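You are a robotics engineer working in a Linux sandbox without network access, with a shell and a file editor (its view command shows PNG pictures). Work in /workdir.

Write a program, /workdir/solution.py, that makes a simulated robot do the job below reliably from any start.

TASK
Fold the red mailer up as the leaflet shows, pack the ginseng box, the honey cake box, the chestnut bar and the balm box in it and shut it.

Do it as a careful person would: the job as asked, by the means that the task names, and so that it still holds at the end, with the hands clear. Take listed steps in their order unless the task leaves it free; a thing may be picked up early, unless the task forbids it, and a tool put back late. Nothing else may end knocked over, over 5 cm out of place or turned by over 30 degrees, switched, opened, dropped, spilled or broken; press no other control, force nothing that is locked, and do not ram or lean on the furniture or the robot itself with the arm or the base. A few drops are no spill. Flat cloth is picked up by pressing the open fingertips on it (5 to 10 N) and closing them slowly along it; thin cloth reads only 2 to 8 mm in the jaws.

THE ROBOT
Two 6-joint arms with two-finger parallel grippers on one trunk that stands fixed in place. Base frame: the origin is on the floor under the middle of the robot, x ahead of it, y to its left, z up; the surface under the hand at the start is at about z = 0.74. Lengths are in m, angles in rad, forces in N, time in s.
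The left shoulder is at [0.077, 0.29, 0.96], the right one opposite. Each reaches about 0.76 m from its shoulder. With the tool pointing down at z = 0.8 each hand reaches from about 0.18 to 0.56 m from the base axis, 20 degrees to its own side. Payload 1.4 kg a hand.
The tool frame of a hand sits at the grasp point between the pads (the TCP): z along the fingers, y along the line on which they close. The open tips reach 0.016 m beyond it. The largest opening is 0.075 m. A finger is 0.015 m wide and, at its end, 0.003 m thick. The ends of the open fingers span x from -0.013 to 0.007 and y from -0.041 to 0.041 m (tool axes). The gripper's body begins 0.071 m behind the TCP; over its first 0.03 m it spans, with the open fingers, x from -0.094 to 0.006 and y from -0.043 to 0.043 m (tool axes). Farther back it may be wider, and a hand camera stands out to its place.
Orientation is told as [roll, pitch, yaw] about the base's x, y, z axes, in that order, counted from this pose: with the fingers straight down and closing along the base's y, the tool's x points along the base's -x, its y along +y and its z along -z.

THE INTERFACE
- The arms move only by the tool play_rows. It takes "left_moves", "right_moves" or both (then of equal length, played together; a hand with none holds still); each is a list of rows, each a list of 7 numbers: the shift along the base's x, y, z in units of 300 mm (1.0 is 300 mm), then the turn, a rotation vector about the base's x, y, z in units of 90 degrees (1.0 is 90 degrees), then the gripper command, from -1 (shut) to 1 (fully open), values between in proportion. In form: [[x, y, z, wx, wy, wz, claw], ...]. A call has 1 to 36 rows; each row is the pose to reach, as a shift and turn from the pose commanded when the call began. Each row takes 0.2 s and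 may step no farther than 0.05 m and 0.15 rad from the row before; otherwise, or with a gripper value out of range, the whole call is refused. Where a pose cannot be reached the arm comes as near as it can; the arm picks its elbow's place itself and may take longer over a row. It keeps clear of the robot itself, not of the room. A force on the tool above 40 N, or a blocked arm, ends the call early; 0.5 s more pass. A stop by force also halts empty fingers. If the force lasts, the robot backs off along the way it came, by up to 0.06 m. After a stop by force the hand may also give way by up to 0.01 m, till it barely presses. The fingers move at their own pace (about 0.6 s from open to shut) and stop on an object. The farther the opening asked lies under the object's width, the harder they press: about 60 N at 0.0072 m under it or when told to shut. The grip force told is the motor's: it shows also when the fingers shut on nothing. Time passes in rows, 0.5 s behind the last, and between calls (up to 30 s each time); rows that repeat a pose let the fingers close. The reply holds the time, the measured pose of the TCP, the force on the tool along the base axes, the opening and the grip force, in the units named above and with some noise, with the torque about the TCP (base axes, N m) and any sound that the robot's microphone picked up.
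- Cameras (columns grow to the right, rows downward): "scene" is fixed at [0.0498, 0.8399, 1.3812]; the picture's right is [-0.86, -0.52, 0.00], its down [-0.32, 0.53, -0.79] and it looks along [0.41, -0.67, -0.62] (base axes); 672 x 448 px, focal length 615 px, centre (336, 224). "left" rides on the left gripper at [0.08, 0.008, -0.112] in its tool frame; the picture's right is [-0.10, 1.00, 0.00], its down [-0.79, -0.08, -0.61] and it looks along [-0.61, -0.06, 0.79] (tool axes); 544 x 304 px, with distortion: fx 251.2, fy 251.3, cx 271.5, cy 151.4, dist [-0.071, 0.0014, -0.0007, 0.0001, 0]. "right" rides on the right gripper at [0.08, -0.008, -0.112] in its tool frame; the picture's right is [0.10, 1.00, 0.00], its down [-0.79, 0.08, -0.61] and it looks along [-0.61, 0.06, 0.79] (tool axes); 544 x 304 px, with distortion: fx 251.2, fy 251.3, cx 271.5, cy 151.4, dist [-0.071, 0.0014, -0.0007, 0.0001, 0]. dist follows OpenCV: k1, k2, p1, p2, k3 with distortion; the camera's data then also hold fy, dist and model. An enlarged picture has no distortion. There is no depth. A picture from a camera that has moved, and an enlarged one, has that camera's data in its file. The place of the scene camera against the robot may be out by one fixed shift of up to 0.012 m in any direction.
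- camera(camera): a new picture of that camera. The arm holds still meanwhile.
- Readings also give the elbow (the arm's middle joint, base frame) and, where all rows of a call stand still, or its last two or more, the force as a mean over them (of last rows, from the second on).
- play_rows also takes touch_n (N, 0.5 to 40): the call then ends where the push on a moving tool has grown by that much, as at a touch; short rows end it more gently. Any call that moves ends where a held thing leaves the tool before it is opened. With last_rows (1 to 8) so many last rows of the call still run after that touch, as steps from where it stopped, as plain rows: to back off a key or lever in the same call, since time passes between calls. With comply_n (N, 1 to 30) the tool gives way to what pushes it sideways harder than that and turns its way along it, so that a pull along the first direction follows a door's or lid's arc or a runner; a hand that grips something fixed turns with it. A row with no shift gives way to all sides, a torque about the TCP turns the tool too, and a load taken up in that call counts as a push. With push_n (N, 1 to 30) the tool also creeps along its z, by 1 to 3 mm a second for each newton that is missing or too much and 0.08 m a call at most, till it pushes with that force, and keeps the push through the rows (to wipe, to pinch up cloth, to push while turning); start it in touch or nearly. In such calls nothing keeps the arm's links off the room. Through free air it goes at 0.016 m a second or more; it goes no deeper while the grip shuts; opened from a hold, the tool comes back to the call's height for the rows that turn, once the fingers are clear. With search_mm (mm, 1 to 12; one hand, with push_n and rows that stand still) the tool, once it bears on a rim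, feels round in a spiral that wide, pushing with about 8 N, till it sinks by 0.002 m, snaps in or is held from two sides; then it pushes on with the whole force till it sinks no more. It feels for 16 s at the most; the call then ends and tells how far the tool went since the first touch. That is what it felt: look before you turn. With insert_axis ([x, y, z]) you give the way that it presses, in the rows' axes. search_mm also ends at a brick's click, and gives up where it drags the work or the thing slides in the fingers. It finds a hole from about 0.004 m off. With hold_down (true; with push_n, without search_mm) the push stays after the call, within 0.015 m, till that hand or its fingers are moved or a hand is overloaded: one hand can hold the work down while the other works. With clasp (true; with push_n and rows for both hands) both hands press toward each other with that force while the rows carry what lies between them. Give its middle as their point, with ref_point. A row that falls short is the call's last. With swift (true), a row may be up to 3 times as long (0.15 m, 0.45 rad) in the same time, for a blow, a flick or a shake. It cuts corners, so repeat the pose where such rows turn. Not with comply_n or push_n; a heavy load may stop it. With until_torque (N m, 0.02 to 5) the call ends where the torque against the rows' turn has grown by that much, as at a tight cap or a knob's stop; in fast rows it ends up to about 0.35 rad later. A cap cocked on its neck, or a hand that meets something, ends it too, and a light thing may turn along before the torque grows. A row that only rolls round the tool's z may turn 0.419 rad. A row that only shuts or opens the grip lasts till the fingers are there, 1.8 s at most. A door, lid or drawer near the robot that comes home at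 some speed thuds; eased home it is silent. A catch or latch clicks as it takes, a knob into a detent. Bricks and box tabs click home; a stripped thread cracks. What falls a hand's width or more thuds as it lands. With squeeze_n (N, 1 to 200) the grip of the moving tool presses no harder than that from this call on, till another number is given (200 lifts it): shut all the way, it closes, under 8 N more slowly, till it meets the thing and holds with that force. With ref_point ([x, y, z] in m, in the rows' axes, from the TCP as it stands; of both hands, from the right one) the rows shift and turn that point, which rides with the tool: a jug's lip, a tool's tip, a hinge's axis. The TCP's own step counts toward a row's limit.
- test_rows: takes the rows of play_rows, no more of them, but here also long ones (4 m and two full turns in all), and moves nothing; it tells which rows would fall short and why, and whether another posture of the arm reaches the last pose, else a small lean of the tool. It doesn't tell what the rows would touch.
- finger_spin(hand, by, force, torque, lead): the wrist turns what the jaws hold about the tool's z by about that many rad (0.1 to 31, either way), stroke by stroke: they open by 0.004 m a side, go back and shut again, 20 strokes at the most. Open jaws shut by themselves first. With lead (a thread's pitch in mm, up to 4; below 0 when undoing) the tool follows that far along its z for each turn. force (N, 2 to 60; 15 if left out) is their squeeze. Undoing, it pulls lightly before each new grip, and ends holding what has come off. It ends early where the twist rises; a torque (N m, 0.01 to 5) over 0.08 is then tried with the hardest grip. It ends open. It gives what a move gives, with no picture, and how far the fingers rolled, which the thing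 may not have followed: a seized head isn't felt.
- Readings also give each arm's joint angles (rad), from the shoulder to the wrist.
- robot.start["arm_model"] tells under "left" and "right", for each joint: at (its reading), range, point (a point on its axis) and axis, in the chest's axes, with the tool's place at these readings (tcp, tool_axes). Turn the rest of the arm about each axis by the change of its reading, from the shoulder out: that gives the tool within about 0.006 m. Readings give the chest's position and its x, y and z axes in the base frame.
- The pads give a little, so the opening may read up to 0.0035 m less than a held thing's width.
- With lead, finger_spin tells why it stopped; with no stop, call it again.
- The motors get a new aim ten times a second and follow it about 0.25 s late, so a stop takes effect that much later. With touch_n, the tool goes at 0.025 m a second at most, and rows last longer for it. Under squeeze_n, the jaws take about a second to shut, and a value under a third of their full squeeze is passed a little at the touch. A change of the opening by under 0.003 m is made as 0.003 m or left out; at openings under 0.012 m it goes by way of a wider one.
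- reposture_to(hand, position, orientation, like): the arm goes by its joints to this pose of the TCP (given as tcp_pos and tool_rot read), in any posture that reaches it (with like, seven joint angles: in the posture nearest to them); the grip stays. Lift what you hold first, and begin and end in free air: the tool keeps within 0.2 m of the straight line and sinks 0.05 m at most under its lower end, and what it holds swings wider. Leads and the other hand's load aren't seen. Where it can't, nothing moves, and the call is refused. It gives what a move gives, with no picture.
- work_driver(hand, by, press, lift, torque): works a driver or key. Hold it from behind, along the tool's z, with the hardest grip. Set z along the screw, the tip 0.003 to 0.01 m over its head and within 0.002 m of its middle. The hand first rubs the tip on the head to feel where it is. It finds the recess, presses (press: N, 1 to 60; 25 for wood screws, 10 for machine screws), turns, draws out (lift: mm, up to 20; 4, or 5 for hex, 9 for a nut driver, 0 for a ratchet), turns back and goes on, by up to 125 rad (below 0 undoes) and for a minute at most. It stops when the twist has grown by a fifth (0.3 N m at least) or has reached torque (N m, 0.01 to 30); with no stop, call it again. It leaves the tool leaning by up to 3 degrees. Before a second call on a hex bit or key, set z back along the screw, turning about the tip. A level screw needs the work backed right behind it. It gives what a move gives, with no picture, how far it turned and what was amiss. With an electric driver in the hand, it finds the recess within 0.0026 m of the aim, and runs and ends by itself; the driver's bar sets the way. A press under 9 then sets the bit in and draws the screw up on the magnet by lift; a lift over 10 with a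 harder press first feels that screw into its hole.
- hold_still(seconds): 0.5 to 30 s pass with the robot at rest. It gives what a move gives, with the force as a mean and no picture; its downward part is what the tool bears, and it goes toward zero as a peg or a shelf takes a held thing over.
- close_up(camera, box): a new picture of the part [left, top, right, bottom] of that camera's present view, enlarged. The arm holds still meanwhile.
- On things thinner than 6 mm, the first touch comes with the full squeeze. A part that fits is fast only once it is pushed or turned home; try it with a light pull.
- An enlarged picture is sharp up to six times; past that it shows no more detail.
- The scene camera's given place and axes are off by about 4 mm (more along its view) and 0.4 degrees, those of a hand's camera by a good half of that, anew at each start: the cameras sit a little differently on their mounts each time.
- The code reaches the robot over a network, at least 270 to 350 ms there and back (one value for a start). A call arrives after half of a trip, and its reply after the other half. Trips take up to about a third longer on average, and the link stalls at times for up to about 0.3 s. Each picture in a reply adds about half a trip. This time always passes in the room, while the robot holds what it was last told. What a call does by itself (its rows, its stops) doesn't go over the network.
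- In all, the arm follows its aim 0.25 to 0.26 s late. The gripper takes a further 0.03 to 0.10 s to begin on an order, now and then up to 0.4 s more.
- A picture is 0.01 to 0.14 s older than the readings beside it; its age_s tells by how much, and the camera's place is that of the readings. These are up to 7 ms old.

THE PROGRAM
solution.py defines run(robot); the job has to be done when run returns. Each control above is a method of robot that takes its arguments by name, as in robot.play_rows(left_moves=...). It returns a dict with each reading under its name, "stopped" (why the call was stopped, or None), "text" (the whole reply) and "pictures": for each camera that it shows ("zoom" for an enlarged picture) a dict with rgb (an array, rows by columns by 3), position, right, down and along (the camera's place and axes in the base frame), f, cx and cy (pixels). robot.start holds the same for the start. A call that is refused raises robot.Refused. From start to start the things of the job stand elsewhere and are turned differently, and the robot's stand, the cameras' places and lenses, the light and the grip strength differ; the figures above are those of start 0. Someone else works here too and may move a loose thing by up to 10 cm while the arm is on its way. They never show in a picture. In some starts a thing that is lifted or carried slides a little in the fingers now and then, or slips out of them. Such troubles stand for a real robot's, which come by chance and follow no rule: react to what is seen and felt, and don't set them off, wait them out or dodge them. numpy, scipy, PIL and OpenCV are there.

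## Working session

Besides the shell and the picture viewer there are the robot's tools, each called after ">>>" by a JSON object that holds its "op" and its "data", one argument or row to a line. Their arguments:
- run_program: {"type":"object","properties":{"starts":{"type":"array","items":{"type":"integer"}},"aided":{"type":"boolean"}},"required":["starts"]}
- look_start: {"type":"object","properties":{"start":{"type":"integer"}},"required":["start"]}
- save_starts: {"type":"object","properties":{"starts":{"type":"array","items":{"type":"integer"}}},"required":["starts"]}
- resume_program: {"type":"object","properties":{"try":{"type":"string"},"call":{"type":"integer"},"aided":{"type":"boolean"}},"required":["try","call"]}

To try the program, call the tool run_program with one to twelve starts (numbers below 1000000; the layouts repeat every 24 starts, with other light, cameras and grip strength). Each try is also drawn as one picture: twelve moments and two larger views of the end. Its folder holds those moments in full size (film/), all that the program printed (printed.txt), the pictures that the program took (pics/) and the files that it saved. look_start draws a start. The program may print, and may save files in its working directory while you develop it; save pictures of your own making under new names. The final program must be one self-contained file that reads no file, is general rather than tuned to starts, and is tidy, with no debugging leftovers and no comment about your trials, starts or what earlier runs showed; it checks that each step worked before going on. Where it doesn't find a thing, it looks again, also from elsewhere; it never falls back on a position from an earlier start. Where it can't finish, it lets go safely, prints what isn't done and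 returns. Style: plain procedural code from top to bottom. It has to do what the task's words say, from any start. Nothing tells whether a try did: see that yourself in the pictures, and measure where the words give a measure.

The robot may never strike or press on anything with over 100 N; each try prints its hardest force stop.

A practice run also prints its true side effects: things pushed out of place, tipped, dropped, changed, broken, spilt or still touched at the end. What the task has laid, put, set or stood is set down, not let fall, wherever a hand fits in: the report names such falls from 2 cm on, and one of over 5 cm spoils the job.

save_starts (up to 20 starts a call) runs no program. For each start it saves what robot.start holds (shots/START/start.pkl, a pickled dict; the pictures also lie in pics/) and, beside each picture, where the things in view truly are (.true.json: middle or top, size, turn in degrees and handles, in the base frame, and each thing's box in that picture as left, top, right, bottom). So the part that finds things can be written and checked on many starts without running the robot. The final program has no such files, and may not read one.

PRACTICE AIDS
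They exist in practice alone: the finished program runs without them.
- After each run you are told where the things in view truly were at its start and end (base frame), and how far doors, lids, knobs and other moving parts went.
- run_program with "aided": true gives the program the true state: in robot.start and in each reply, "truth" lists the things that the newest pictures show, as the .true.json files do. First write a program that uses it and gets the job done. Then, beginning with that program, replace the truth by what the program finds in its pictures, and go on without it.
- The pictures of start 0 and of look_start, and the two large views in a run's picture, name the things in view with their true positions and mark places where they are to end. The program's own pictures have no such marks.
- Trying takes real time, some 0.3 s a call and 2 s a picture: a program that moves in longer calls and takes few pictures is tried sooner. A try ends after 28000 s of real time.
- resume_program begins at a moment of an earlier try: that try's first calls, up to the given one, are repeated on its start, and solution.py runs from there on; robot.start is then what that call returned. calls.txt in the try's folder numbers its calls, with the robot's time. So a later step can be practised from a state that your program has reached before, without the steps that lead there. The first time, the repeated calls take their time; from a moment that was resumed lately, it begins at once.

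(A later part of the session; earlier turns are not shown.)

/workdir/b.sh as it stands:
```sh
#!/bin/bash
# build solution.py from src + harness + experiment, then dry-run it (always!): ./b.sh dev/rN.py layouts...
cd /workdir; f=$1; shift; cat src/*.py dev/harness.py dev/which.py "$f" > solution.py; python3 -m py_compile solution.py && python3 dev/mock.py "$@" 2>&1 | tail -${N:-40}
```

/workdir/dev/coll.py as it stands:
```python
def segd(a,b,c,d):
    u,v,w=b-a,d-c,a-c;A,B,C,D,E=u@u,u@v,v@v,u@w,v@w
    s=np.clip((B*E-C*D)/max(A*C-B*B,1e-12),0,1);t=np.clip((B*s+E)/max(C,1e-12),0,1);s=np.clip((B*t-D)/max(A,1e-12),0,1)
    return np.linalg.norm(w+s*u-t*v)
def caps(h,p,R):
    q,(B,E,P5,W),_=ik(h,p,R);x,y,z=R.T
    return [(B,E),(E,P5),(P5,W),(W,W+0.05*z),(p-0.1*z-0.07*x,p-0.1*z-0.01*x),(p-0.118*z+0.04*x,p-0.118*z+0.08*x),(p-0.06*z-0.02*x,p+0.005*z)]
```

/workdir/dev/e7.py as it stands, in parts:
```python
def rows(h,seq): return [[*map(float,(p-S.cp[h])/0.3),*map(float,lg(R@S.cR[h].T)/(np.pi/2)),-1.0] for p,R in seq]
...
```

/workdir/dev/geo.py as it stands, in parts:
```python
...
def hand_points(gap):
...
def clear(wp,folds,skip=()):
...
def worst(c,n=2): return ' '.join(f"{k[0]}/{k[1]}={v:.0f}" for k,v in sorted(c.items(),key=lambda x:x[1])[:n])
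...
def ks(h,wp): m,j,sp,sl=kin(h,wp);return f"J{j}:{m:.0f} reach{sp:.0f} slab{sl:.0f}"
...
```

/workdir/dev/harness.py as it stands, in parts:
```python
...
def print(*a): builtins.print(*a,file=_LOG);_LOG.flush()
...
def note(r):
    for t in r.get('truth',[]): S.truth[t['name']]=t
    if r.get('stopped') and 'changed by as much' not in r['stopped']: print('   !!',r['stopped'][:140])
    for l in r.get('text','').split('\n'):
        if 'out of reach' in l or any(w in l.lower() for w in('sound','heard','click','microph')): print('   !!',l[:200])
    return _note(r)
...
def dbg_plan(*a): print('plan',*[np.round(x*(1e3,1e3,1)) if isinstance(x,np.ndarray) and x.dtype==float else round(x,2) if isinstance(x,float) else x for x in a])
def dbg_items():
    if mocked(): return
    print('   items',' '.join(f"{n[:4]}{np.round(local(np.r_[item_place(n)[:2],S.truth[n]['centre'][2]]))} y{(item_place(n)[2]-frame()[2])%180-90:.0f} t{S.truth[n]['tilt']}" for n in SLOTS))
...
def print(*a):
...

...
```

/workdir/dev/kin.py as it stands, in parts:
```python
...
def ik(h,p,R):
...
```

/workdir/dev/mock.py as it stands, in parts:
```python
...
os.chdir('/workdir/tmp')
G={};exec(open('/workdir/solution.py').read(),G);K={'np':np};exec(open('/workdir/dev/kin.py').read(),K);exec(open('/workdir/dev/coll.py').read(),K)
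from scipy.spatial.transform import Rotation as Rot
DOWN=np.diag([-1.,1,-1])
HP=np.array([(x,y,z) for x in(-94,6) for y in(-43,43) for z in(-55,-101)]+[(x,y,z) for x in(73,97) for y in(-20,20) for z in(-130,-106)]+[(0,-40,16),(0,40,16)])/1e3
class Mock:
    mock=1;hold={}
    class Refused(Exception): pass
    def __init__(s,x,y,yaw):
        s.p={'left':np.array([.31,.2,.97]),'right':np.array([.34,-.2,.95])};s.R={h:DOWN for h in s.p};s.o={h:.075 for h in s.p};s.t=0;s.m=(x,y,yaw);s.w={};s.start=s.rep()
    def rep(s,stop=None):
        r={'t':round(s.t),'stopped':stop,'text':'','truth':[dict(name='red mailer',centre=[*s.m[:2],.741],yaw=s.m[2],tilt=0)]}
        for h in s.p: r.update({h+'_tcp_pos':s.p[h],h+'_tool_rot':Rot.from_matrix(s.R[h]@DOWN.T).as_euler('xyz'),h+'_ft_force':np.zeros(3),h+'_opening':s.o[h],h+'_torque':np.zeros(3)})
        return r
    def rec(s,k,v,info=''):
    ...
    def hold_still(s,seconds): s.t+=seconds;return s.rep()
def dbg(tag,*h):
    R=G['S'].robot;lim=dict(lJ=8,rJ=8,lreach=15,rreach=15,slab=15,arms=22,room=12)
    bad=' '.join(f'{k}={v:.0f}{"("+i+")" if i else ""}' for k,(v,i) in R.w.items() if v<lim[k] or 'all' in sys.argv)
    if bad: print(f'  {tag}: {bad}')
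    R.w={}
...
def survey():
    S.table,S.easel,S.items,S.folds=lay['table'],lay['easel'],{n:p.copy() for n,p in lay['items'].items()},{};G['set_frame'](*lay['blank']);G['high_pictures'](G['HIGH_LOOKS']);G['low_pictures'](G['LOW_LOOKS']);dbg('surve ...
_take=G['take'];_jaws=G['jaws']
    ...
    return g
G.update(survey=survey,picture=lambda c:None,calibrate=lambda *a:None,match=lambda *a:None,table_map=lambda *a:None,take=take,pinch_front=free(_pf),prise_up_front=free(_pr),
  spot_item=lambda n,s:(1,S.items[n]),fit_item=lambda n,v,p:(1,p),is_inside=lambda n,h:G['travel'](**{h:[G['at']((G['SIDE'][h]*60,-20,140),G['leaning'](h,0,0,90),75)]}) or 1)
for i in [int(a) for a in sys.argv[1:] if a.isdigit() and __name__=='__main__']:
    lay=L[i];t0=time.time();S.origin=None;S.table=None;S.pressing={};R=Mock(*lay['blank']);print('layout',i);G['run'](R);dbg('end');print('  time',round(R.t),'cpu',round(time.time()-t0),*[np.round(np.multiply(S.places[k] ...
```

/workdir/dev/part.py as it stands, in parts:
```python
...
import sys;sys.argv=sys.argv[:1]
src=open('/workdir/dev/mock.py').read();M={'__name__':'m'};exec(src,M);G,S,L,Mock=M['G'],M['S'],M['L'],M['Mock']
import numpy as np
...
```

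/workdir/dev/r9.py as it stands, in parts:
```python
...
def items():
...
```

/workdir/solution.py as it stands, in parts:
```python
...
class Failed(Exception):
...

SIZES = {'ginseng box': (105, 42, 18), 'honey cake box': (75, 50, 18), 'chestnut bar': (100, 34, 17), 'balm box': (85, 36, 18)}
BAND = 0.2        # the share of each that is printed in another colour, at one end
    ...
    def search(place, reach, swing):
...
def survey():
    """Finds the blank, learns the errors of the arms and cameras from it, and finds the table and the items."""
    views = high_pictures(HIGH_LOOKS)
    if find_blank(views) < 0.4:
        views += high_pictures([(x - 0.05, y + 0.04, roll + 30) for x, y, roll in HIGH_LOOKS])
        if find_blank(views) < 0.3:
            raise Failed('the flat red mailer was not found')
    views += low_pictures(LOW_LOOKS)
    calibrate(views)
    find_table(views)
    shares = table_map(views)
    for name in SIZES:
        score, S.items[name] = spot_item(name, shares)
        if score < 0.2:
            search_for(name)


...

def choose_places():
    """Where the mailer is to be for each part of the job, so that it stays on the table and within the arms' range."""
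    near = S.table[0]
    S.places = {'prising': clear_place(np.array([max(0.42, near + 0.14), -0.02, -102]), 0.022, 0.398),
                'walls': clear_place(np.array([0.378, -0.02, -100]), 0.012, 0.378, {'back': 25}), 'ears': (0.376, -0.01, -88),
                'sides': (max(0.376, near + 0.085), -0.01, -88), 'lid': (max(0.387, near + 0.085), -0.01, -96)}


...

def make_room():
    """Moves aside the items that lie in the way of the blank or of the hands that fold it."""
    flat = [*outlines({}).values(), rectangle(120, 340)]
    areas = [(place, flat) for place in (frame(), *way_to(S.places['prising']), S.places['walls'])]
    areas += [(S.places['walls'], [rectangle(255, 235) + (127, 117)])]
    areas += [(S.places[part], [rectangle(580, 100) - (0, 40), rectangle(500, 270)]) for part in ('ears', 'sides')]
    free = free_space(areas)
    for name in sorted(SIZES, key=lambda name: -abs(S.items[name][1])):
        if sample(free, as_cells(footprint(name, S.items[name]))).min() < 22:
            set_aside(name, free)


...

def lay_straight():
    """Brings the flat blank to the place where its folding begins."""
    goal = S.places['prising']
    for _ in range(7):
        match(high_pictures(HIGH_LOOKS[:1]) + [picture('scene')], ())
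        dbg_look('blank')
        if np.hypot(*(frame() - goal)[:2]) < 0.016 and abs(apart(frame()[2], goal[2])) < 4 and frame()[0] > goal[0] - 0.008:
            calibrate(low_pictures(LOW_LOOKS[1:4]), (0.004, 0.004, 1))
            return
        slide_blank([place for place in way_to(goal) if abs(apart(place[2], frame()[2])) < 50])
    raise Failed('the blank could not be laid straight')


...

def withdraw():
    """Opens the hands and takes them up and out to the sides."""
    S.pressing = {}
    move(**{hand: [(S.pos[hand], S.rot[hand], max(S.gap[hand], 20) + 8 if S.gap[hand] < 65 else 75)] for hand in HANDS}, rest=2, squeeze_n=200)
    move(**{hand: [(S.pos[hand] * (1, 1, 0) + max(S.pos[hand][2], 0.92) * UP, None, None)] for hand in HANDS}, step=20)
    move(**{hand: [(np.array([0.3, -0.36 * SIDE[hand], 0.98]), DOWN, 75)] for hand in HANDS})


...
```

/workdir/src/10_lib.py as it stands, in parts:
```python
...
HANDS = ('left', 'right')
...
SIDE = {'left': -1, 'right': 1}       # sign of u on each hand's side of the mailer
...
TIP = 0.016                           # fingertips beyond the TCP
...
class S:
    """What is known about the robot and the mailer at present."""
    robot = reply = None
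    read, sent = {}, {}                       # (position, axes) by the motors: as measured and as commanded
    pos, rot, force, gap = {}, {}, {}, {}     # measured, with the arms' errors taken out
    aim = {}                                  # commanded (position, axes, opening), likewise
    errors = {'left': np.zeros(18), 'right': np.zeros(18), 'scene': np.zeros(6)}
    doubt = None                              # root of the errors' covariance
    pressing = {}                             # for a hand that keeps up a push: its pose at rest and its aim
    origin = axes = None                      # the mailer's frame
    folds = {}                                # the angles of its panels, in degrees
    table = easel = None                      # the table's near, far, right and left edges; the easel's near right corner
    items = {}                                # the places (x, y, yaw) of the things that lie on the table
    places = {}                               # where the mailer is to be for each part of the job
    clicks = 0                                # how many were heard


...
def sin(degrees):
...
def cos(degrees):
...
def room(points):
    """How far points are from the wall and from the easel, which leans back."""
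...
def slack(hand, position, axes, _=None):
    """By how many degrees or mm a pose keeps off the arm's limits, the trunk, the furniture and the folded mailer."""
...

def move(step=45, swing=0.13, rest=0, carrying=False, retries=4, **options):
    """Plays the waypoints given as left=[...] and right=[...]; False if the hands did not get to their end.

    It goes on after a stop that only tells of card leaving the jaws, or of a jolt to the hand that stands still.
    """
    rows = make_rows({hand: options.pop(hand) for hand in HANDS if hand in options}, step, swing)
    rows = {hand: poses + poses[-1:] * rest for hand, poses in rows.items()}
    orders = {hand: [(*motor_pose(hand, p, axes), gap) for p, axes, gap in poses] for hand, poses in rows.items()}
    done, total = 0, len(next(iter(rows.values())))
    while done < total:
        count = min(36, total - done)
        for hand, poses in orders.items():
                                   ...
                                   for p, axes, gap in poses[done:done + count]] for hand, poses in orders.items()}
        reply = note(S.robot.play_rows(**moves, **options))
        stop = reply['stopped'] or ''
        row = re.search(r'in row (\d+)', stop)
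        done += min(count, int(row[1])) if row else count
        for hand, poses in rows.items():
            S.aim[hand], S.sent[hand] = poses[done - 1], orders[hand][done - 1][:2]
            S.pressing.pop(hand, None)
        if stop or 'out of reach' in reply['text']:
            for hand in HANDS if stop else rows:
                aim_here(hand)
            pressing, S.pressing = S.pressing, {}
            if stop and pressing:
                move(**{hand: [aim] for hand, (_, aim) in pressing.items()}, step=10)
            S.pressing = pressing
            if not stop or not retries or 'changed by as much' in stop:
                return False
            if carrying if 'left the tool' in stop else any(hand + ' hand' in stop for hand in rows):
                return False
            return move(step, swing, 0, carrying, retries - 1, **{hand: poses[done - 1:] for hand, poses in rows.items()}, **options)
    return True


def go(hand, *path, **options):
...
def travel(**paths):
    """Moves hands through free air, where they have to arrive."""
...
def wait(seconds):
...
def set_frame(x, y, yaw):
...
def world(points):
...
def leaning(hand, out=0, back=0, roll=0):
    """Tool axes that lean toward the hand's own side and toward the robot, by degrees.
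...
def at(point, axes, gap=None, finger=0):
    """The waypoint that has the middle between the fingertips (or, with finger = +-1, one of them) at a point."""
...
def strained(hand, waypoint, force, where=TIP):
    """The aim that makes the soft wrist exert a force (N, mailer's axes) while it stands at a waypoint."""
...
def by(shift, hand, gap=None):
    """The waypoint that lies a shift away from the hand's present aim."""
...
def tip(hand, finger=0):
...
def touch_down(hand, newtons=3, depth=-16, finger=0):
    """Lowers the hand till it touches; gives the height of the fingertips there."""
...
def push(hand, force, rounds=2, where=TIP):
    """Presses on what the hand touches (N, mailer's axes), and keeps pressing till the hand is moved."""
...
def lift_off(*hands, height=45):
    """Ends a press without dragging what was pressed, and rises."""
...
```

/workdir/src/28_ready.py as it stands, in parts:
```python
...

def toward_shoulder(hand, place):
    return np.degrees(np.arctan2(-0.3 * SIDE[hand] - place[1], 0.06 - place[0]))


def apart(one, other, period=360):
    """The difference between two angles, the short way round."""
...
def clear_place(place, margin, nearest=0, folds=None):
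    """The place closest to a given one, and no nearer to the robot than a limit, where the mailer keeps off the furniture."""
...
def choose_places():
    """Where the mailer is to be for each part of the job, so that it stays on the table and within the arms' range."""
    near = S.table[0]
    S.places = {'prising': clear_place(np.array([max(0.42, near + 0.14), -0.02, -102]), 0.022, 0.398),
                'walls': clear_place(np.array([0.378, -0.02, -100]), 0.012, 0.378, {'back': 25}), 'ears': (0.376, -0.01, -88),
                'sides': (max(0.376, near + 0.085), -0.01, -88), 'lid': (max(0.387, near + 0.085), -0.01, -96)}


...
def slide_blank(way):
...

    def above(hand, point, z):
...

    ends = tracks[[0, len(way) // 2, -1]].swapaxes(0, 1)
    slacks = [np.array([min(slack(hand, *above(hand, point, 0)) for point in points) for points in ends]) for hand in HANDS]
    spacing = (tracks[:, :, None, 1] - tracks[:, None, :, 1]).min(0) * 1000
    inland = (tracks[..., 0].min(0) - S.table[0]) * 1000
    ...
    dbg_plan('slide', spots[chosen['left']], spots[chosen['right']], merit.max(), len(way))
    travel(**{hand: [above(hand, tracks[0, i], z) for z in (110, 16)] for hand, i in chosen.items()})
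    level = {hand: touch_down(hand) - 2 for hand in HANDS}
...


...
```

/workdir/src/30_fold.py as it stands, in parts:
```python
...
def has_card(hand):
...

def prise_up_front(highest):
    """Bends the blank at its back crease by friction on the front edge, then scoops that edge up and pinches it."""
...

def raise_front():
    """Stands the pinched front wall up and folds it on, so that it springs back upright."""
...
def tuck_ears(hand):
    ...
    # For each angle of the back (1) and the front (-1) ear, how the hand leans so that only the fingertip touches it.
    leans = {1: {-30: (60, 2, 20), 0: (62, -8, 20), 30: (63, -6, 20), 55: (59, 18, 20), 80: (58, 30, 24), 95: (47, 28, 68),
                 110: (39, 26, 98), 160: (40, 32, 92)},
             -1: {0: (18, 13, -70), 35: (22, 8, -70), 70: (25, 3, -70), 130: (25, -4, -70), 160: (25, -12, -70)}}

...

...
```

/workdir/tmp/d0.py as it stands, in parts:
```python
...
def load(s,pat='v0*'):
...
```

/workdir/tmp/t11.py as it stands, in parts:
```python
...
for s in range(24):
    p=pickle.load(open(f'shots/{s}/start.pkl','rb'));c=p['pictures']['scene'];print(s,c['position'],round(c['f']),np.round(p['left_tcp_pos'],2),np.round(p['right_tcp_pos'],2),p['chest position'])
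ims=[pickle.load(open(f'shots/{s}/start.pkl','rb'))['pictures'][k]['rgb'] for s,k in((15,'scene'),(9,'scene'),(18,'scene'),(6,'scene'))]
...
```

```bash
cd /workdir && cat > tmp/p2.py <<'E'
exec(open('/workdir/dev/geo.py').read())
S.table=(.176,.74,-.5,.65);S.easel=(.512,.178)
HP=np.vstack(list(hand_points(0).values()))/1e3
def rm(wp): return room(wp[0]+TIP*wp[1][:,2]+HP@wp[1].T).min()*1e3
hand='left';side=-1
def sweep(end, angle, lean, radius=46, z=21, behind=7):
    point = (side * (105 + radius * cos(angle) + behind * sin(angle)), end * (67.5 - radius * sin(angle) + behind * cos(angle)), z)
    return at(point, leaning(hand, *lean), 0)
def show(tag,wp,end,a):
    F=dict(front=80,back=82);n='left '+('back' if end>0 else 'front')+' ear';F[n]=a
    if end<0: F['left back ear']=88
    print(tag,ks(hand,wp),'room%.0f'%rm(wp),worst(clear(wp,F,[('f',n)]),3))
for pl in [(.366,-.01,-86)]:
    set_frame(*pl)
    for lean in [(60,2,20),(52,10,85),(50,20,70),(56,20,45),(60,25,20),(60,25,35)]:
        for p in [(-195,106,30),(-152,107,22),(-155,90,22)]: show(f'{lean} {p}',at(p,leaning(hand,*lean),0),1,-10)
    for a,leans in [(0,[(62,-8,20),(62,0,20),(60,8,20),(54,0,75)]),(30,[(63,-6,20),(63,2,20)])]:
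        for l in leans: show(f'{a} {l}',sweep(1,a,l),1,a)
    for a,l in [(-40,(18,13,-70)),(-40,(18,4,-70)),(0,(18,13,-70)),(0,(18,8,-65)),(35,(22,8,-70)),(70,(25,3,-70)),(130,(25,-4,-70)),(158,(25,-12,-70))]: show(f'front {a} {l}',sweep(-1,a,l),-1,max(a,0))
E
python3 tmp/p2.py; python3 - <<'E'
import re,glob
for d in sorted(glob.glob('/workdir/runs/04[0-3]*')+glob.glob('/workdir/runs/039*')+glob.glob('/workdir/runs/04[56]*')):
    try: t=open(d+'/log.txt').read().split('\n')
    except: continue
    l=[x for x in t if x.startswith(('pressed','pass2'))]
    if l: print(d[-14:],re.sub(r'.*\] ','',l[-1].split('|')[0])[:120])
E
```

```text
(60, 2, 20) (-195, 106, 30) J5:28 reach103 slab190 room-6 f+/table=26 f-/table=29 body/table=36
(60, 2, 20) (-152, 107, 22) J5:28 reach114 slab194 room-13 s-/left back ear=15 s+/left back ear=18 f+/table=18
(60, 2, 20) (-155, 90, 22) J5:28 reach130 slab177 room1 s-/left back ear=4 s+/left back ear=7 f+/table=18
(52, 10, 85) (-195, 106, 30) J5:37 reach182 slab207 room56 f-/table=25 f+/table=25 cam/table=27
(52, 10, 85) (-152, 107, 22) J5:39 reach186 slab201 room55 s-/left wing=0 body/left wing=9 s+/left wing=11
(52, 10, 85) (-155, 90, 22) J5:39 reach203 slab185 room68 s+/left wing=-0 s-/left wing=-0 s-/left back ear=0
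(50, 20, 70) (-195, 106, 30) J5:41 reach205 slab188 room58 f+/table=25 f-/table=25 cam/table=30
(50, 20, 70) (-152, 107, 22) J5:44 reach206 slab181 room56 body/left wing=3 s-/left wing=5 s-/left back ear=9
(50, 20, 70) (-155, 90, 22) J5:44 reach223 slab165 room69 s-/left back ear=-1 s+/left back ear=2 s-/left wing=2
(56, 20, 45) (-195, 106, 30) J5:33 reach172 slab179 room33 f+/table=25 f-/table=27 cam/table=30
(56, 20, 45) (-152, 107, 22) J5:36 reach178 slab183 room26 s-/left back ear=9 s+/left back ear=15 f+/table=17
(56, 20, 45) (-155, 90, 22) J5:36 reach195 slab166 room41 s-/left back ear=2 s+/left back ear=6 f+/table=17
(60, 25, 20) (-195, 106, 30) J5:29 reach170 slab165 room18 f+/table=26 f-/table=28 body/table=35
(60, 25, 20) (-152, 107, 22) J5:32 reach179 slab169 room10 s-/left back ear=10 s+/left back ear=13 f+/table=18
(60, 25, 20) (-155, 90, 22) J5:32 reach196 slab152 room25 s-/left back ear=3 s+/left back ear=6 f+/table=18
(60, 25, 35) (-195, 106, 30) J5:29 reach175 slab169 room24 f+/table=25 f-/table=27 cam/table=32
(60, 25, 35) (-152, 107, 22) J5:32 reach183 slab173 room17 s-/left back ear=9 s+/left back ear=13 f+/table=17
(60, 25, 35) (-155, 90, 22) J5:32 reach199 slab156 room31 s-/left back ear=3 s+/left back ear=7 f+/table=17
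0 (62, -8, 20) J5:26 reach119 slab172 room3 s-/left back ear=1 s+/left back ear=3 f+/left outer=15
0 (62, 0, 20) J5:26 reach140 slab163 room10 s-/left back ear=1 s+/left back ear=3 f+/left outer=15
0 (60, 8, 20) J5:29 reach164 slab155 room19 s-/left back ear=-1 s+/left back ear=2 f+/left outer=14
0 (54, 0, 75) J5:35 reach170 slab207 room70 s-/left back ear=-1 s+/left back ear=2 s-/left wing=8
30 (63, -6, 20) J5:25 reach149 slab146 room24 s-/left back ear=8 s+/left back ear=11 f+/left outer=15
30 (63, 2, 20) J5:25 reach170 slab138 room31 s-/left back ear=7 s+/left back ear=10 f+/left outer=14
front -40 (18, 13, -70) J3:14 reach370 slab13 room226 s-/left front ear=14 f+/table=19 f-/table=20
front -40 (18, 4, -70) J6:20 reach338 slab36 room210 s-/left front ear=10 s+/left front ear=18 f+/table=19
front 0 (18, 13, -70) J3:18 reach351 slab37 room203 s-/left front ear=-1 s+/left front ear=1 f+/left outer=17
front 0 (18, 8, -65) J3:24 reach329 slab54 room190 s+/left front ear=-1 s-/left front ear=-1 f+/left outer=17
front 35 (22, 8, -70) J3:28 reach310 slab74 room166 s-/left front ear=1 s+/left front ear=7 f+/left outer=16
front 70 (25, 3, -70) J6:29 reach270 slab107 room137 s-/left front ear=6 s+/left front ear=9 f+/left outer=15
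front 130 (25, -4, -70) J6:22 reach232 slab127 room125 s+/left front ear=11 s-/left front ear=13 f+/base=15
front 158 (25, -12, -70) J6:19 reach213 slab132 room129 s+/left front ear=12 f-/base=15 f+/base=16
ns/039_start13 lbe=-7 lfe=-1 llw=-14 lwt=1 rbe=-7 rlw=1 
uns/039_start9 lbe=-21 lwt=1 rbe=-21 rlw=1 
uns/040_start9 lbe=-9 lwt=1 rlw=1 
uns/042_start9 fw=88 lbe=77 lfe=94 liw=63 low=65 lwt=35 rfe=96 riw=39 row=45 rwt=17 
uns/045_start9 lbe=-23 lwt=1 rbe=-23 rlw=1 
ns/046_start13 bw=6 lfe=-1 liw=1 lwt=1 
ns/046_start37 rfe=-1 
ns/046_start61 bw=9 low=2 
uns/046_start9 lbe=-28 lwt=1 rbe=-28 rlw=1 
```

```bash
cd /workdir && python3 - <<'E'
def sub(p,*pairs):
    s=open(p).read()
    for a,b in pairs:
        assert s.count(a)==1,(p,a,s.count(a));s=s.replace(a,b)
    open(p,'w').write(s)
s=open('src/30_fold.py').read()
a=s.index('def prise_up_front');b=s.index('def raise_front')
s=s[:a]+'''def front_edge(angle, along, axes, level, gap=0, ahead=0):
    """The aim with which the left hand bears, with some newtons along the card, on the front edge of the blank as it rises about its back crease."""
    across, radius = 1.4 * min(angle / 12, 1), 196 - ahead
    force = (0, along * cos(angle) + across * sin(angle), across * cos(angle) - along * sin(angle))
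    return strained('left', at((-50, 63.5 - radius * cos(angle), level + radius * sin(angle)), axes, gap, -1), force)


def loosen_front(highest):
    """Draws the held blank against the left fingertips, which lift its front edge by friction, so that it stays off the table."""
    level = touch_down('left', 2.5)
    go('left', by((0, 0, -7), 'left'))
    push('right', (0, 0, -9))
    go('right', by((0, -42, 0), 'right'), step=5, rest=1)
    push('right', (0, -4, -23))
    S.origin = world((0, tip('left')[1] + 132.5, 0))
    dbg('held', *HANDS)

    def edge(angle, along, level=level, ahead=0):
        return front_edge(angle, along, leaning('left', 0, -1 - angle / 2, 90), level, 0, ahead)

    go('left', edge(0, 8, level - 7), step=12)
    go('left', *[edge(angle, 8) for angle in (2, 4, *np.linspace(7, highest, 7))], step=6, rest=10)
    dbg('lifted', 'left')
    go('left', edge(16, 7), edge(10, 7), edge(4, 5), edge(4, 0, ahead=-15), step=12)
    dbg('down', 'left')


def prise_up_front(highest):
    """Holds the blank down, scoops its front edge up so that it bends at the back crease, and pinches that edge."""
    hook, hold, scoop = leaning('left', 0, -1, 90), leaning('right', 24, -12, -70), leaning('left', 0, 24, 90)
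    travel(left=[at((-50, -150, 70), hook, 0), at((-50, -143, 16), hook)], right=[at((30, 114, 70), hold, 0), at((30, 114, 16), hold)])
    touch_down('right')
    if world((-50, -138, 0))[0] > S.table[0]:
        loosen_front(highest)
        go('left', at((-50, -146, 40), scoop, 20, -1), at((-50, -140, 14), scoop, 75, -1))
        level = touch_down('left', 2.5, finger=-1)
        go('left', front_edge(0, 5, scoop, level + 1, 75), step=12, rest=1)
    else:
        push('right', (0, -4, -23))
        go('left', at((-50, -146, 40), scoop, 20, -1), *[at((-50, v, z), scoop, 75, -1) for v, z in ((-146, 14), (-146, -9), (-126, -9))], step=20)
        level = 0

    def edge(angle, along, ahead, gap=75):
        return front_edge(angle, along, leaning('left', max(0, angle - 50) / 2, 24, 90), level, gap, ahead)

    go('left', *[edge(angle, 5, 0) for angle in (1, 2, 4, 7, 10)], step=6)
    dbg('10', 'left')
    go('left', *[edge(angle, 3, 4 + angle / 5) for angle in (20, 30, 40, 50, 60, 70, 78, 85)], step=12)
    dbg('85', *HANDS)
    wait(10)
    go('left', *[edge(angle, 0, 22) for angle in (72, 60, 48)], step=20)
    go('left', edge(48, 0, 22, 35), edge(48, 0, 22, 0), step=8, rest=3)
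    dbg('pinched', 'left')
    lift_off('right', height=60)
    return has_card('left')


'''+s[b:]
open('src/30_fold.py','w').write(s)
sub('src/30_fold.py',
 ("{1: {-30: (60, 2, 20), 0: (62, -8, 20), 30: (63, -6, 20),","{1: {-30: (58, 20, 35), 0: (62, -2, 20), 30: (63, -4, 20),"),
 ("-1: {0: (18, 13, -70),","-1: {-40: (18, 4, -70), 0: (18, 12, -70),"))
sub('src/28_ready.py',
 ('''    S.places = {'prising': clear_place(np.array([max(0.42, near + 0.14), -0.02, -102]), 0.022, 0.398),
                'walls': clear_place(np.array([0.378, -0.02, -100]), 0.012, 0.378, {'back': 25}), 'ears': (0.376, -0.01, -88),
                'sides': (max(0.376, near + 0.085), -0.01, -88), 'lid': (max(0.387, near + 0.085), -0.01, -96)}
''','''    prising, walls = max(0.42, near + 0.155) if near < 0.3 else max(0.4, near + 0.088), max(0.378, near + 0.07)
    S.places = {'prising': clear_place(np.array([prising, -0.02, -102]), 0.022, prising - 0.022 * (near < 0.24)),
                'walls': clear_place(np.array([walls, -0.02, -100]), 0.012, walls, {'back': 25}), 'ears': (max(0.366, near + 0.05), -0.01, -86),
                'sides': (max(0.376, near + 0.085), -0.01, -88), 'lid': (max(0.372, near + 0.085), 0.01, -94)}
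'''),
 ('''    ends = tracks[[0, len(way) // 2, -1]].swapaxes(0, 1)
    slacks = [np.array([min(slack(hand, *above(hand, point, 0)) for point in points) for points in ends]) for hand in HANDS]
''','''    checks = (0, 90), (0, 0), (len(way) // 2, 0), (-1, 0), (-1, 50)
    slacks = [np.min([[slack(hand, *above(hand, point, z)) for point in tracks[i]] for i, z in checks], 0) for hand in HANDS]
'''),
 ("for z in (110, 16)] for hand","for z in (90, 16)] for hand"),
 ('''def toward_shoulder(hand, place):
    return np.degrees(np.arctan2(-0.3 * SIDE[hand] - place[1], 0.06 - place[0]))


''',''))
E
./b.sh dev/full.py; (python3 dev/mock.py 0 2 4 6 9 10 11 > tmp/m_a.txt 2>&1 & python3 dev/mock.py 13 17 18 21 22 23 > tmp/m_b.txt 2>&1; wait); cat tmp/m_a.txt tmp/m_b.txt | grep -v "survey: lJ=5(j6) rJ=5(j6)$" | cut -c1-150
```

```text
layout 0
  10: slab=6(l2)
  120: room=4(lhand)
  held: room=12(lhand)
  time 907 cpu 33 [ 400.  -60. -102.] [ 378.  -20. -100.]
layout 2
  10: slab=6(l2)
  time 865 cpu 22 [ 400.  -20. -102.] [ 378.  -20. -100.]
layout 4
  time 849 cpu 22 [ 435.  -20. -102.] [ 378.  -20. -100.]
layout 6
  10: slab=13(l2)
  under: rreach=14
  (10, 54, 99): lreach=11
  time 841 cpu 24 [ 412.  -20. -102.] [ 394.  -20. -100.]
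layout 9
  time 866 cpu 24 [ 415.  -25. -102.] [ 378.  -20. -100.]
layout 10
  10: slab=6(l2)
  time 869 cpu 24 [ 400.  -45. -102.] [ 378.  -20. -100.]
layout 11
  10: slab=6(l2)
  time 906 cpu 23 [ 400.  -20. -102.] [ 378.  -20. -100.]
layout 13
  time 828 cpu 22 [ 420.  -20. -102.] [ 378.  -20. -100.]
layout 17
  held: rreach=11
  gripped: lreach=7
  time 882 cpu 25 [ 439.  -20. -102.] [ 378.  -20. -100.]
layout 18
  10: slab=6(l2)
  under: rreach=13
  time 879 cpu 23 [ 400.  -85. -102.] [ 378.  -55. -100.]
layout 21
  time 887 cpu 25 [ 420. -105. -102.] [ 378.  -30. -100.]
layout 22
  10: slab=6(l2)
  under: rreach=8
  time 908 cpu 24 [ 400. -100. -102.] [ 378.  -65. -100.]
layout 23
  10: slab=6(l2)
  time 869 cpu 24 [ 400.  -40. -102.] [ 378.  -20. -100.]
```

```bash
cd /workdir; grep -h "!!" runs/*/log.txt | sed -E 's/[0-9.]+/N/g' | sort | uniq -c | sort -rn | head -20; grep -h "out of reach" runs/*/log.txt | head -5; cat tmp/d0.py; cat tmp/d7.py
```

```text
     20    !! right hand out of reach, approached as far as the arm can: row N (row N: joint N at its end (N is at the shoulder); short by N m and N rad)
     19    !! stopped in row N (right hand): the force on the tool passed its limit at N N (the readings are from after the stop); the commanded pose is 
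     18    !! stopped in row N (left hand): the force on the tool passed its limit at N N (the readings are from after the stop); the commanded pose is n
     16    !! left hand out of reach, approached as far as the arm can: row N (row N: joint N at its end (N is at the shoulder); short by N m and N rad)
      6    !! left hand out of reach, approached as far as the arm can: row N (row N: the arm would meet the robot's body; short by N m and N rad)
      5    !! right hand out of reach, approached as far as the arm can: row N (row N: the arm would meet the other arm; short by N m and N rad)
      4    !! stopped in row N (left hand): the held thing left the tool; the commanded pose is now the measured one
      4    !! right hand out of reach, approached as far as the arm can: row N (row N: the arm would meet the robot's body; short by N m and N rad)
      4    !! left hand out of reach, approached as far as the arm can: row N (row N: the arm would meet the other arm; short by N m and N rad)
      3    !! stopped in row N (right hand): the force on the tool passed its limit at N N (the readings are from after the stop); the commanded pose is
      2    !! stopped in row N (right hand): the held thing left the tool; the commanded pose is now the measured one
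      2    !! stopped in row N (right hand): the arm was blocked; the commanded pose is now the measured one
      2    !! right hand out of reach, approached as far as the arm can: row N (row N: the arm can't take that pose from this posture; short by N m and N rad)
      2    !! heard: click, click
      1    !! right hand out of reach, approached as far as the arm can: row N (row N: the arm is stretched; short by N m and N rad)
      1    !! heard: thud
STOPPED  ['left hand out of reach, approached as far as the arm can: row 4 (row 4: the arm would meet the other arm; short by 0.004 m and 0.0 rad)']
STOPPED  ['left hand out of reach, approached as far as the arm can: row 3 (row 3: the arm would meet the other arm; short by 0.005 m and 0.0 rad)']
STOPPED  ['left hand out of reach, approached as far as the arm can: row 5 (row 5: the arm would meet the other arm; short by 0.003 m and 0.0 rad)']
STOPPED  ['left hand out of reach, approached as far as the arm can: row 2 (row 2: the arm would meet the other arm; short by 0.004 m and 0.0 rad)']
STOPPED  ['left hand out of reach, approached as far as the arm can: row 1 (row 1: the arm would meet the other arm; short by 0.01 m and 0.017 rad)']
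exec(open('/workdir/tmp/v0.py').read())
STARTS=[24,25,26,28,30,31,34,39,42,44,45,46]

def load(s,pat='v0*'):
    d=f'/workdir/runs/054_start{s}';c=pickle.load(open(d+'/cal.pkl','rb'));S.errors=c['errors'];set_frame(*c['frame']);V=[]
    for f in sorted(glob.glob(d+'/'+pat+'.pkl')):
        k=pickle.load(open(f,'rb'));v=k['view'];S.pos,S.rot,S.gap=k['pos'],k['rot'],k['gap']
        v['clear'],red=clear_of_arms(v),redness(v['rgb']);v['red']=np.maximum(red,red*v['clear']);v['n']=int(k['tag']);v['gap']=k['gap'];V.append(v)
    def tc(x,y,yaw): return np.r_[c['Tc']+yawed(c['T'][2])[:2,:2]@((x,y)-c['Tc'])+c['T'][:2],yaw+c['T'][2]]
    T={n:tc(*t['centre'][:2],t.get('yaw',0)) for n,t in c['truth'].items() if 'centre' in t}
    if 'mailer leaflet' not in T:
        t=truth(s-24).get('mailer leaflet') or truth(s-24,'left').get('mailer leaflet');T['mailer leaflet']=tc(*t['centre'][:2],t['yaw']) if t else np.array([.6,.35,-90])
    return V,T
def top(m): return np.ascontiguousarray(m[::-1,::-1])
exec(open('/workdir/tmp/v0.py').read())
import os
LONG={'outer':'outer wall','top':'wall top','inner':'inner wall','front':'front wall','back':'back wall','wing':'lid wing','flap':'tuck flap'}
def tname(n): return 'red mailer '+' '.join(n.split()[:-1]+[LONG.get(n.split()[-1],n.split()[-1])])
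def looks(run):
    F=open(f'/workdir/runs/{run}/rec.pkl','rb');R=[]
    try:
        while 1: R.append(pickle.load(F))
    except EOFError: pass
    fs=sorted(glob.glob(f'/workdir/runs/{run}/v*_scene.pkl'))
    for f in fs:
        n=int(os.path.basename(f)[1:4]);g=[f]+[f'/workdir/runs/{run}/v{n+i+1:03d}_{h}.pkl' for i,h in enumerate(HANDS)]
        if n<34 or not all(map(os.path.exists,g)): continue
        V=[]
        for q in g:
            k=pickle.load(open(q,'rb'));S.errors=k['errors']
            for j in range(len(R)):
                if R[j][0]=='camera' and any(np.array_equal(p['rgb'],k['pic']['rgb']) for p in R[j][1]['pictures'].values()): break
            for r in R[max(0,j-6):j+1]: note(r[1])
            V.append(as_view(k['view']['camera'],k['pic']))
        yield n,V,k,{p:k['truth'].get(tname(p),{}).get('now',0) for p in PANELS if p!='base'}
np.set_printoptions(precision=0,suppress=True)
if __name__=='__main__':
  rng=np.random.default_rng(0)
  for run in sys.argv[1:]:
    for n,V,k,T in looks(run):
        loose=['front','back'] if T['left outer']<20 and T['right outer']<20 else ['back','right outer'] if T['left wing']<50 else ['lid','flap']
        print(run,n,*[f'{l}={T[l]:.0f}' for l in loose],end=' ');t=time.time()
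        for d,wrong in (((0,0,0),0),((*rng.uniform(-.08,.08,2),rng.uniform(-10,10)),0),((0,0,0),1)):
            set_frame(*(k['place']+d));S.folds=dict(T)
            if wrong: S.folds[loose[0]]=T[loose[0]]+(45 if T[loose[0]]<45 else -50)
            q=match(V,loose);print('|%.2f'%q,(frame()-k['place'])*(1e3,1e3,1),np.array([S.folds[l]-T[l] for l in loose]),end=' ')
        print('%.0fs'%(time.time()-t))
```

```bash
cd /workdir && cat > tmp/sub.py <<'E'
def sub(p,*pairs):
    p='/workdir/'+p;s=open(p).read()
    for a,b in pairs:
        assert s.count(a)==1,(p,a,s.count(a));s=s.replace(a,b)
    open(p,'w').write(s)
def swap(p,start,end,new):
    "replace from start up to (not including) end"
    p='/workdir/'+p;s=open(p).read();a=s.index(start);b=s.index(end,a+1) if end else len(s);open(p,'w').write(s[:a]+new+s[b:])
E
python3 - <<'E'
exec(open('/workdir/tmp/sub.py').read())
sub('src/10_lib.py',
("retries=4","retries=6"),
("It goes on after a stop that only tells of card leaving the jaws, or of a jolt to the hand that stands still.","It goes on past a row that falls a little short, and after a stop that only tells of card leaving the jaws\n    or of a jolt to the hand that stands still."),
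('''        row = re.search(r'in row (\\d+)', stop)
''','''        short = re.search(r'as far as the arm can: row (\\d+)(?:.*?short by ([\\d.]+) m)?', reply['text'])
        row = re.search(r'in row (\\d+)', stop) or short
'''),
("if stop or 'out of reach' in reply['text']:","if stop or short:"),
('''            if not stop or not retries or 'changed by as much' in stop:
                return False
            if carrying if 'left the tool' in stop else any(hand + ' hand' in stop for hand in rows):
                return False
            return move(step, swing, 0, carrying, retries - 1, **{hand: poses[done - 1:] for hand, poses in rows.items()}, **options)
''','''            if not stop:
                go_on = float(short[2] or 1) < 0.015
            elif 'left the tool' in stop:
                go_on = not carrying
            else:
                go_on = 'changed by as much' not in stop and not any(hand + ' hand' in stop for hand in rows)
            if not go_on or not retries:
                return False
            remaining = {hand: poses[done - bool(stop):] for hand, poses in rows.items()}
            return (done == total and not stop) or move(step, swing, 0, carrying, retries - 1, **remaining, **options)
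'''))
sub('src/30_fold.py',
("go('left', at((-50, -146, 40), scoop, 20, -1), at((-50, -140, 14), scoop, 75, -1))","go('left', at((-50, -146, 40), scoop, 45, -1), at((-50, -140, 14), scoop, 75, -1))"),
("go('left', at((-50, -146, 40), scoop, 20, -1), *[","go('left', at((-50, -146, 40), scoop, 45, -1), *["))
sub('dev/harness.py',("if 'out of reach' in l or any(w in l.lower() for w in('sound','heard','click','microph')): print('   !!',l[:200])","if 'out of reach' in l or any(w in l.lower() for w in('sound','heard','click','microph')): print('   !!',l.replace('out of reach, approached as far as the arm can: ','OOR ')[:140])"))
E
./b.sh dev/full.py 2
cat > tmp/smoke.py <<'E'
import sys,os,glob,pickle,traceback,time
import numpy as np
os.chdir('/workdir/tmp');sys.argv=sys.argv[:1]
src=open('/workdir/dev/mock.py').read();G={};exec(open('/workdir/solution.py').read(),G);S=G['S']
M={'G':G,'np':np};exec('from scipy.spatial.transform import Rotation as Rot\nDOWN=np.diag([-1.,1,-1])\n'+src[src.index('class Mock:'):src.index('def dbg(')],M)
F=open('/workdir/runs/054_start28/rec.pkl','rb');R=[]
try:
    while 1: R.append(pickle.load(F))
except EOFError: pass
class Fake(M['Mock']):
    def check(s): pass
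    def rep(s,stop=None):
        r=super().rep(stop);r['truth']=R[0][1]['truth'];return r
    def camera(s,camera):
        # nearest recorded picture of that camera; moves the hand to where it was taken
        best=None;last=None
        for n,r in R:
            if 'left_tcp_pos' in r: last=r
            if n=='camera' and camera in r['pictures']:
                d=0 if camera=='scene' else np.linalg.norm(s.p[camera]-last[camera+'_tcp_pos'])+.1*np.linalg.norm(s.R[camera]-M['Rot'].from_euler('xyz',last[camera+'_tool_rot']).as_matrix()@M['DOWN'])
                if best is None or d<best[0]: best=d,r,last
        if camera!='scene':
            l=best[2];S.read[camera]=np.array(l[camera+'_tcp_pos']),M['Rot'].from_euler('xyz',l[camera+'_tool_rot']).as_matrix()@M['DOWN']
        return best[1]
rob=Fake(.4,0,-90);G['start'](rob)
for name,f in [('survey',lambda:G['survey']()),('places',G['choose_places']),('room',G['make_room']),('lay',G['lay_straight']),('cal',lambda:G['calibrate'](G['low_pictures'](G['LOW_LOOKS'][1:4]),(.004,.004,1))),('look',lambda:G['look']('front','back')),('inside',lambda:(G['is_inside']('balm box','right'),G['dbg_items']())),('search',lambda:G['search_for']('balm box')),('step',G['stepper']('x',G['withdraw'])[1])]:
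    t=time.time()
    try: f()
    except G['Failed'] as e: print(name,'Failed',e)
    except Exception: traceback.print_exc()
    print(name,round(time.time()-t))
E
python3 tmp/smoke.py; cut -c1-200 tmp/log.txt | head -40; rm -f tmp/v[0-9][0-9][0-9]_*.pkl tmp/state_*.pkl tmp/rec.*
```

```text
layout 2
  survey: lJ=5(j6) rJ=5(j6)
  10: slab=6(l2)
  time 865 cpu 26 [ 400.  -20. -102.] [ 378.  -20. -100.]
survey 0
places 0
room 0
lay 0
cal 0
look 0
inside 0
search 0
step 0Traceback (most recent call last):
  File "/workdir/tmp/smoke.py", line 28, in <module>
    try: f()
         ~^^
  File "/workdir/tmp/smoke.py", line 26, in <lambda>
    for name,f in [('survey',lambda:G['survey']()),('places',G['choose_places']),('room',G['make_room']),('lay',G['lay_straight']),('cal',lambda:G['calibrate'](G['low_pictures'](G['LOW_LOOKS'][1:4]),(.004,.004,1))),('look',lambda:G['look']('front','back')),('inside',lambda:(G['is_inside']('balm box','right'),G['dbg_items']())),('search',lambda:G['search_for']('balm box')),('step',G['stepper']('x',G['withdraw'])[1])]:
                                    ~~~~~~~~~~~^^
  File "<string>", line 1725, in survey
  File "<string>", line 835, in survey
  File "<string>", line 817, in high_pictures
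  File "<string>", line 229, in travel
  File "<string>", line 313, in lag
  File "<string>", line 261, in local
TypeError: unsupported operand type(s) for -: 'float' and 'NoneType'
Traceback (most recent call last):
  File "/workdir/tmp/smoke.py", line 28, in <module>
    try: f()
         ~^^
  File "<string>", line 1003, in choose_places
TypeError: 'NoneType' object is not subscriptable
Traceback (most recent call last):
  File "/workdir/tmp/smoke.py", line 28, in <module>
    try: f()
         ~^^
  File "<string>", line 1021, in make_room
  File "<string>", line 253, in frame
TypeError: 'NoneType' object is not subscriptable
Traceback (most recent call last):
  File "/workdir/tmp/smoke.py", line 28, in <module>
    try: f()
         ~^^
  File "<string>", line 1061, in lay_straight
KeyError: 'prising'
Traceback (most recent call last):
  File "/workdir/tmp/smoke.py", line 28, in <module>
    try: f()
         ~^^
  File "/workdir/tmp/smoke.py", line 26, in <lambda>
    for name,f in [('survey',lambda:G['survey']()),('places',G['choose_places']),('room',G['make_room']),('lay',G['lay_straight']),('cal',lambda:G['calibrate'](G['low_pictures'](G['LOW_LOOKS'][1:4]),(.004,.004,1))),('look',lambda:G['look']('front','back')),('inside',lambda:(G['is_inside']('balm box','right'),G['dbg_items']())),('search',lambda:G['search_for']('balm box')),('step',G['stepper']('x',G['withdraw'])[1])]:
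                                                                                                                                                                ~~~~~~~~~~~~~~~~~^^^^^^^^^^^^^^^^^^^^^
  File "<string>", line 824, in low_pictures
  File "<string>", line 253, in frame
TypeError: 'NoneType' object is not subscriptable
Traceback (most recent call last):
  File "/workdir/tmp/smoke.py", line 28, in <module>
    try: f()
         ~^^
  File "/workdir/tmp/smoke.py", line 26, in <lambda>
    for name,f in [('survey',lambda:G['survey']()),('places',G['choose_places']),('room',G['make_room']),('lay',G['lay_straight']),('cal',lambda:G['calibrate'](G['low_pictures'](G['LOW_LOOKS'][1:4]),(.004,.004,1))),('look',lambda:G['look']('front','back')),('inside',lambda:(G['is_inside']('balm box','right'),G['dbg_items']())),('search',lambda:G['search_for']('balm box')),('step',G['stepper']('x',G['withdraw'])[1])]:
                                                                                                                                                                                                                                      ~~~~~~~~~^^^^^^^^^^^^^^^^
  File "<string>", line 1674, in look
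  File "<string>", line 648, in look
  File "<string>", line 1667, in picture
  File "<string>", line 253, in frame
TypeError: 'NoneType' object is not subscriptable
Traceback (most recent call last):
  File "/workdir/tmp/smoke.py", line 28, in <module>
    try: f()
         ~^^
  File "/workdir/tmp/smoke.py", line 26, in <lambda>
    for name,f in [('survey',lambda:G['survey']()),('places',G['choose_places']),('room',G['make_room']),('lay',G['lay_straight']),('cal',lambda:G['calibrate'](G['low_pictures'](G['LOW_LOOKS'][1:4]),(.004,.004,1))),('look',lambda:G['look']('front','back')),('inside',lambda:(G['is_inside']('balm box','right'),G['dbg_items']())),('search',lambda:G['search_for']('balm box')),('step',G['stepper']('x',G['withdraw'])[1])]:
                                                                                                                                                                                                                                                                                   ~~~~~~~~~~~~~~^^^^^^^^^^^^^^^^^^^^
  File "<string>", line 1393, in is_inside
  File "<string>", line 276, in leaning
  File "<string>", line 268, in tool
ValueError: matmul: Input operand 0 does not have enough dimensions (has 0, gufunc core with signature (n?,k),(k,m?)->(n?,m?) requires 1)
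Traceback (most recent call last):
  File "/workdir/tmp/smoke.py", line 28, in <module>
    try: f()
         ~^^
  File "/workdir/tmp/smoke.py", line 26, in <lambda>
    for name,f in [('survey',lambda:G['survey']()),('places',G['choose_places']),('room',G['make_room']),('lay',G['lay_straight']),('cal',lambda:G['calibrate'](G['low_pictures'](G['LOW_LOOKS'][1:4]),(.004,.004,1))),('look',lambda:G['look']('front','back')),('inside',lambda:(G['is_inside']('balm box','right'),G['dbg_items']())),('search',lambda:G['search_for']('balm box')),('step',G['stepper']('x',G['withdraw'])[1])]:
                                                                                                                                                                                                                                                                                                                                                          ~~~~~~~~~~~~~~~^^^^^^^^^^^^
  File "<string>", line 863, in search_for
  File "<string>", line 817, in high_pictures
  File "<string>", line 229, in travel
  File "<string>", line 313, in lag
  File "<string>", line 261, in local
TypeError: unsupported operand type(s) for -: 'float' and 'NoneType'
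Traceback (most recent call last):
  File "/workdir/tmp/smoke.py", line 28, in <module>
    try: f()
         ~^^
  File "<string>", line 1735, in g
  File "<string>", line 1644, in dbg
  File "<string>", line 1642, in ang
  File "<string>", line 261, in local
TypeError: unsupported operand type(s) for -: 'float' and 'NoneType'
```

```bash
cd /workdir && python3 - <<'E'
exec(open('/workdir/tmp/sub.py').read())
sub('src/10_lib.py',("    origin = axes = None                      # the mailer's frame","    origin, axes = np.zeros(3), np.eye(3)     # the mailer's frame"))
sub('dev/mock.py',("S.origin=None;",""))
sub('tmp/smoke.py',("except Exception: traceback.print_exc()","except Exception as e: print(name,repr(e),[(f.name,f.lineno) for f in traceback.extract_tb(e.__traceback__)][2:])"))
E
./b.sh dev/full.py; python3 tmp/smoke.py; cut -c1-200 tmp/log.txt | head -30; rm -f tmp/v[0-9][0-9][0-9]_*.pkl tmp/state_*.pkl tmp/rec.*; df -h /workdir | tail -1; du -sh runs
```

```text
survey 23
places 0
room Failed the chestnut bar could not be moved aside
room 17
lay Failed the blank could not be laid straight
lay 48
cal 3
look 6
inside 0
search 3
step 0
tie [1.4 3.1 0.7] [ 0.   0.1 -0.  -2.7  1.  -1.9] [ 0.1  0.7  0.8  1.9 -1.  -1.7]
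layout 4 table [ 280.  844. -490.  654.] easel [624. 190.] gins[-6. 12.] hone[2. 4.] ches[-2. -0.] balm[-5. -3.]
sight #34 gins 0.61 0.43 at [336.  358.3 288. ] err [-0.2 -2.3 -0.7] z9 tilt0
sight #36 balm 0.84 0.69 at [ 585.7 -349.     5.4] err [ 0.2 -6.  -0.3] z9 tilt0
sight #38 ches 0.70 0.44 at [ 530.7 -251.3  357.6] err [ 1.1 -1.5 -0.1] z8 tilt0
plan chestnut bar [ 531. -251.  538.] [ 452. -334.  538.] 14 0
gripped #42 r[305 149  1] lag[ 0 0 -0] F[0 0 0] o2.5  |M[0. 0. 1.] 0
sight #47 ches 0.70 0.44 at [ 530.7 -251.3  357.6] err [ 1.1 -1.5 -0.1] z8 tilt0
plan chestnut bar [ 531. -251.  538.] [ 452. -334.  538.] 14 0
gripped #51 r[305 149  1] lag[ 0 0 -0] F[0 0 0] o2.5  |M[0. 0. 1.] 0
sight #56 ches 0.70 0.44 at [ 530.7 -251.3  357.6] err [ 1.1 -1.5 -0.1] z8 tilt0
plan chestnut bar [ 531. -251.  538.] [ 452. -334.  538.] 14 0
gripped #60 r[305 149  1] lag[ 0 0 -0] F[0 0 0] o2.5  |M[0. 0. 1.] 0
sight #65 ches 0.70 0.44 at [ 530.7 -251.3  357.6] err [ 1.1 -1.5 -0.1] z8 tilt0
plan chestnut bar [ 531. -251.  538.] [ 452. -334.  538.] 14 0
gripped #69 r[305 149  1] lag[ 0 0 -0] F[0 0 0] o2.5  |M[0. 0. 1.] 0
sight #74 ches 0.70 0.44 at [ 530.7 -251.3  357.6] err [ 1.1 -1.5 -0.1] z8 tilt0
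plan chestnut bar [ 531. -251.  538.] [ 452. -334.  538.] 14 0
gripped #78 r[305 149  1] lag[ 0 0 -0] F[0 0 0] o2.5  |M[0. 0. 1.] 0
blank #85 t101 err [ 0.2  1.  -0. ]  
plan slide [-200  -40    0] [ 40 -20   0] 25.0 4
dragged #89 l[-106 -20  0] lag[-0 -0 -0] F[0 0 0] o2.5 r[135 -8 -4] lag[ 0 0 -0] F[0 0 0] o2.5  |M[1. 0. 1.] 0
more #90 l[-106 -20  0] lag[-0 -0 -0] F[0 0 0] o2.5 r[135 -8 -4] lag[ 0 0 -0] F[0 0 0] o2.5  |M[1. 0. 1.] 0
blank #95 t117 err [ 0.1  1.1 -0.1]  
plan slide [-180  -40    0] [ 60 -20   0] 25.0 4
dragged #99 l[-86 -21  0] lag[-0 -0 -0] F[0 0 0] o2.5 r[155 -8 -4] lag[ 0 0 -0] F[0 0 0] o2.5  |M[1. 0. 1.] 0
more #100 l[-86 -21  0] lag[-0 -0 -0] F[0 0 0] o2.5 r[155 -8 -4] lag[ 0 0 -0] F[0 0 0] o2.5  |M[1. 0. 1.] 0
blank #105 t132 err [ 0.1  1.1 -0.1]  
plan slide [-180  -40    0] [ 60 -20   0] 25.0 4
dragged #109 l[-86 -21  0] lag[-0 -0 -0] F[0 0 0] o2.5 r[155 -8 -4] lag[ 0 0 -0] F[0 0 0] o2.5  |M[1. 0. 1.] 0
/dev/vda        252G  3.6G   78G   5% /
2.1G	runs
```

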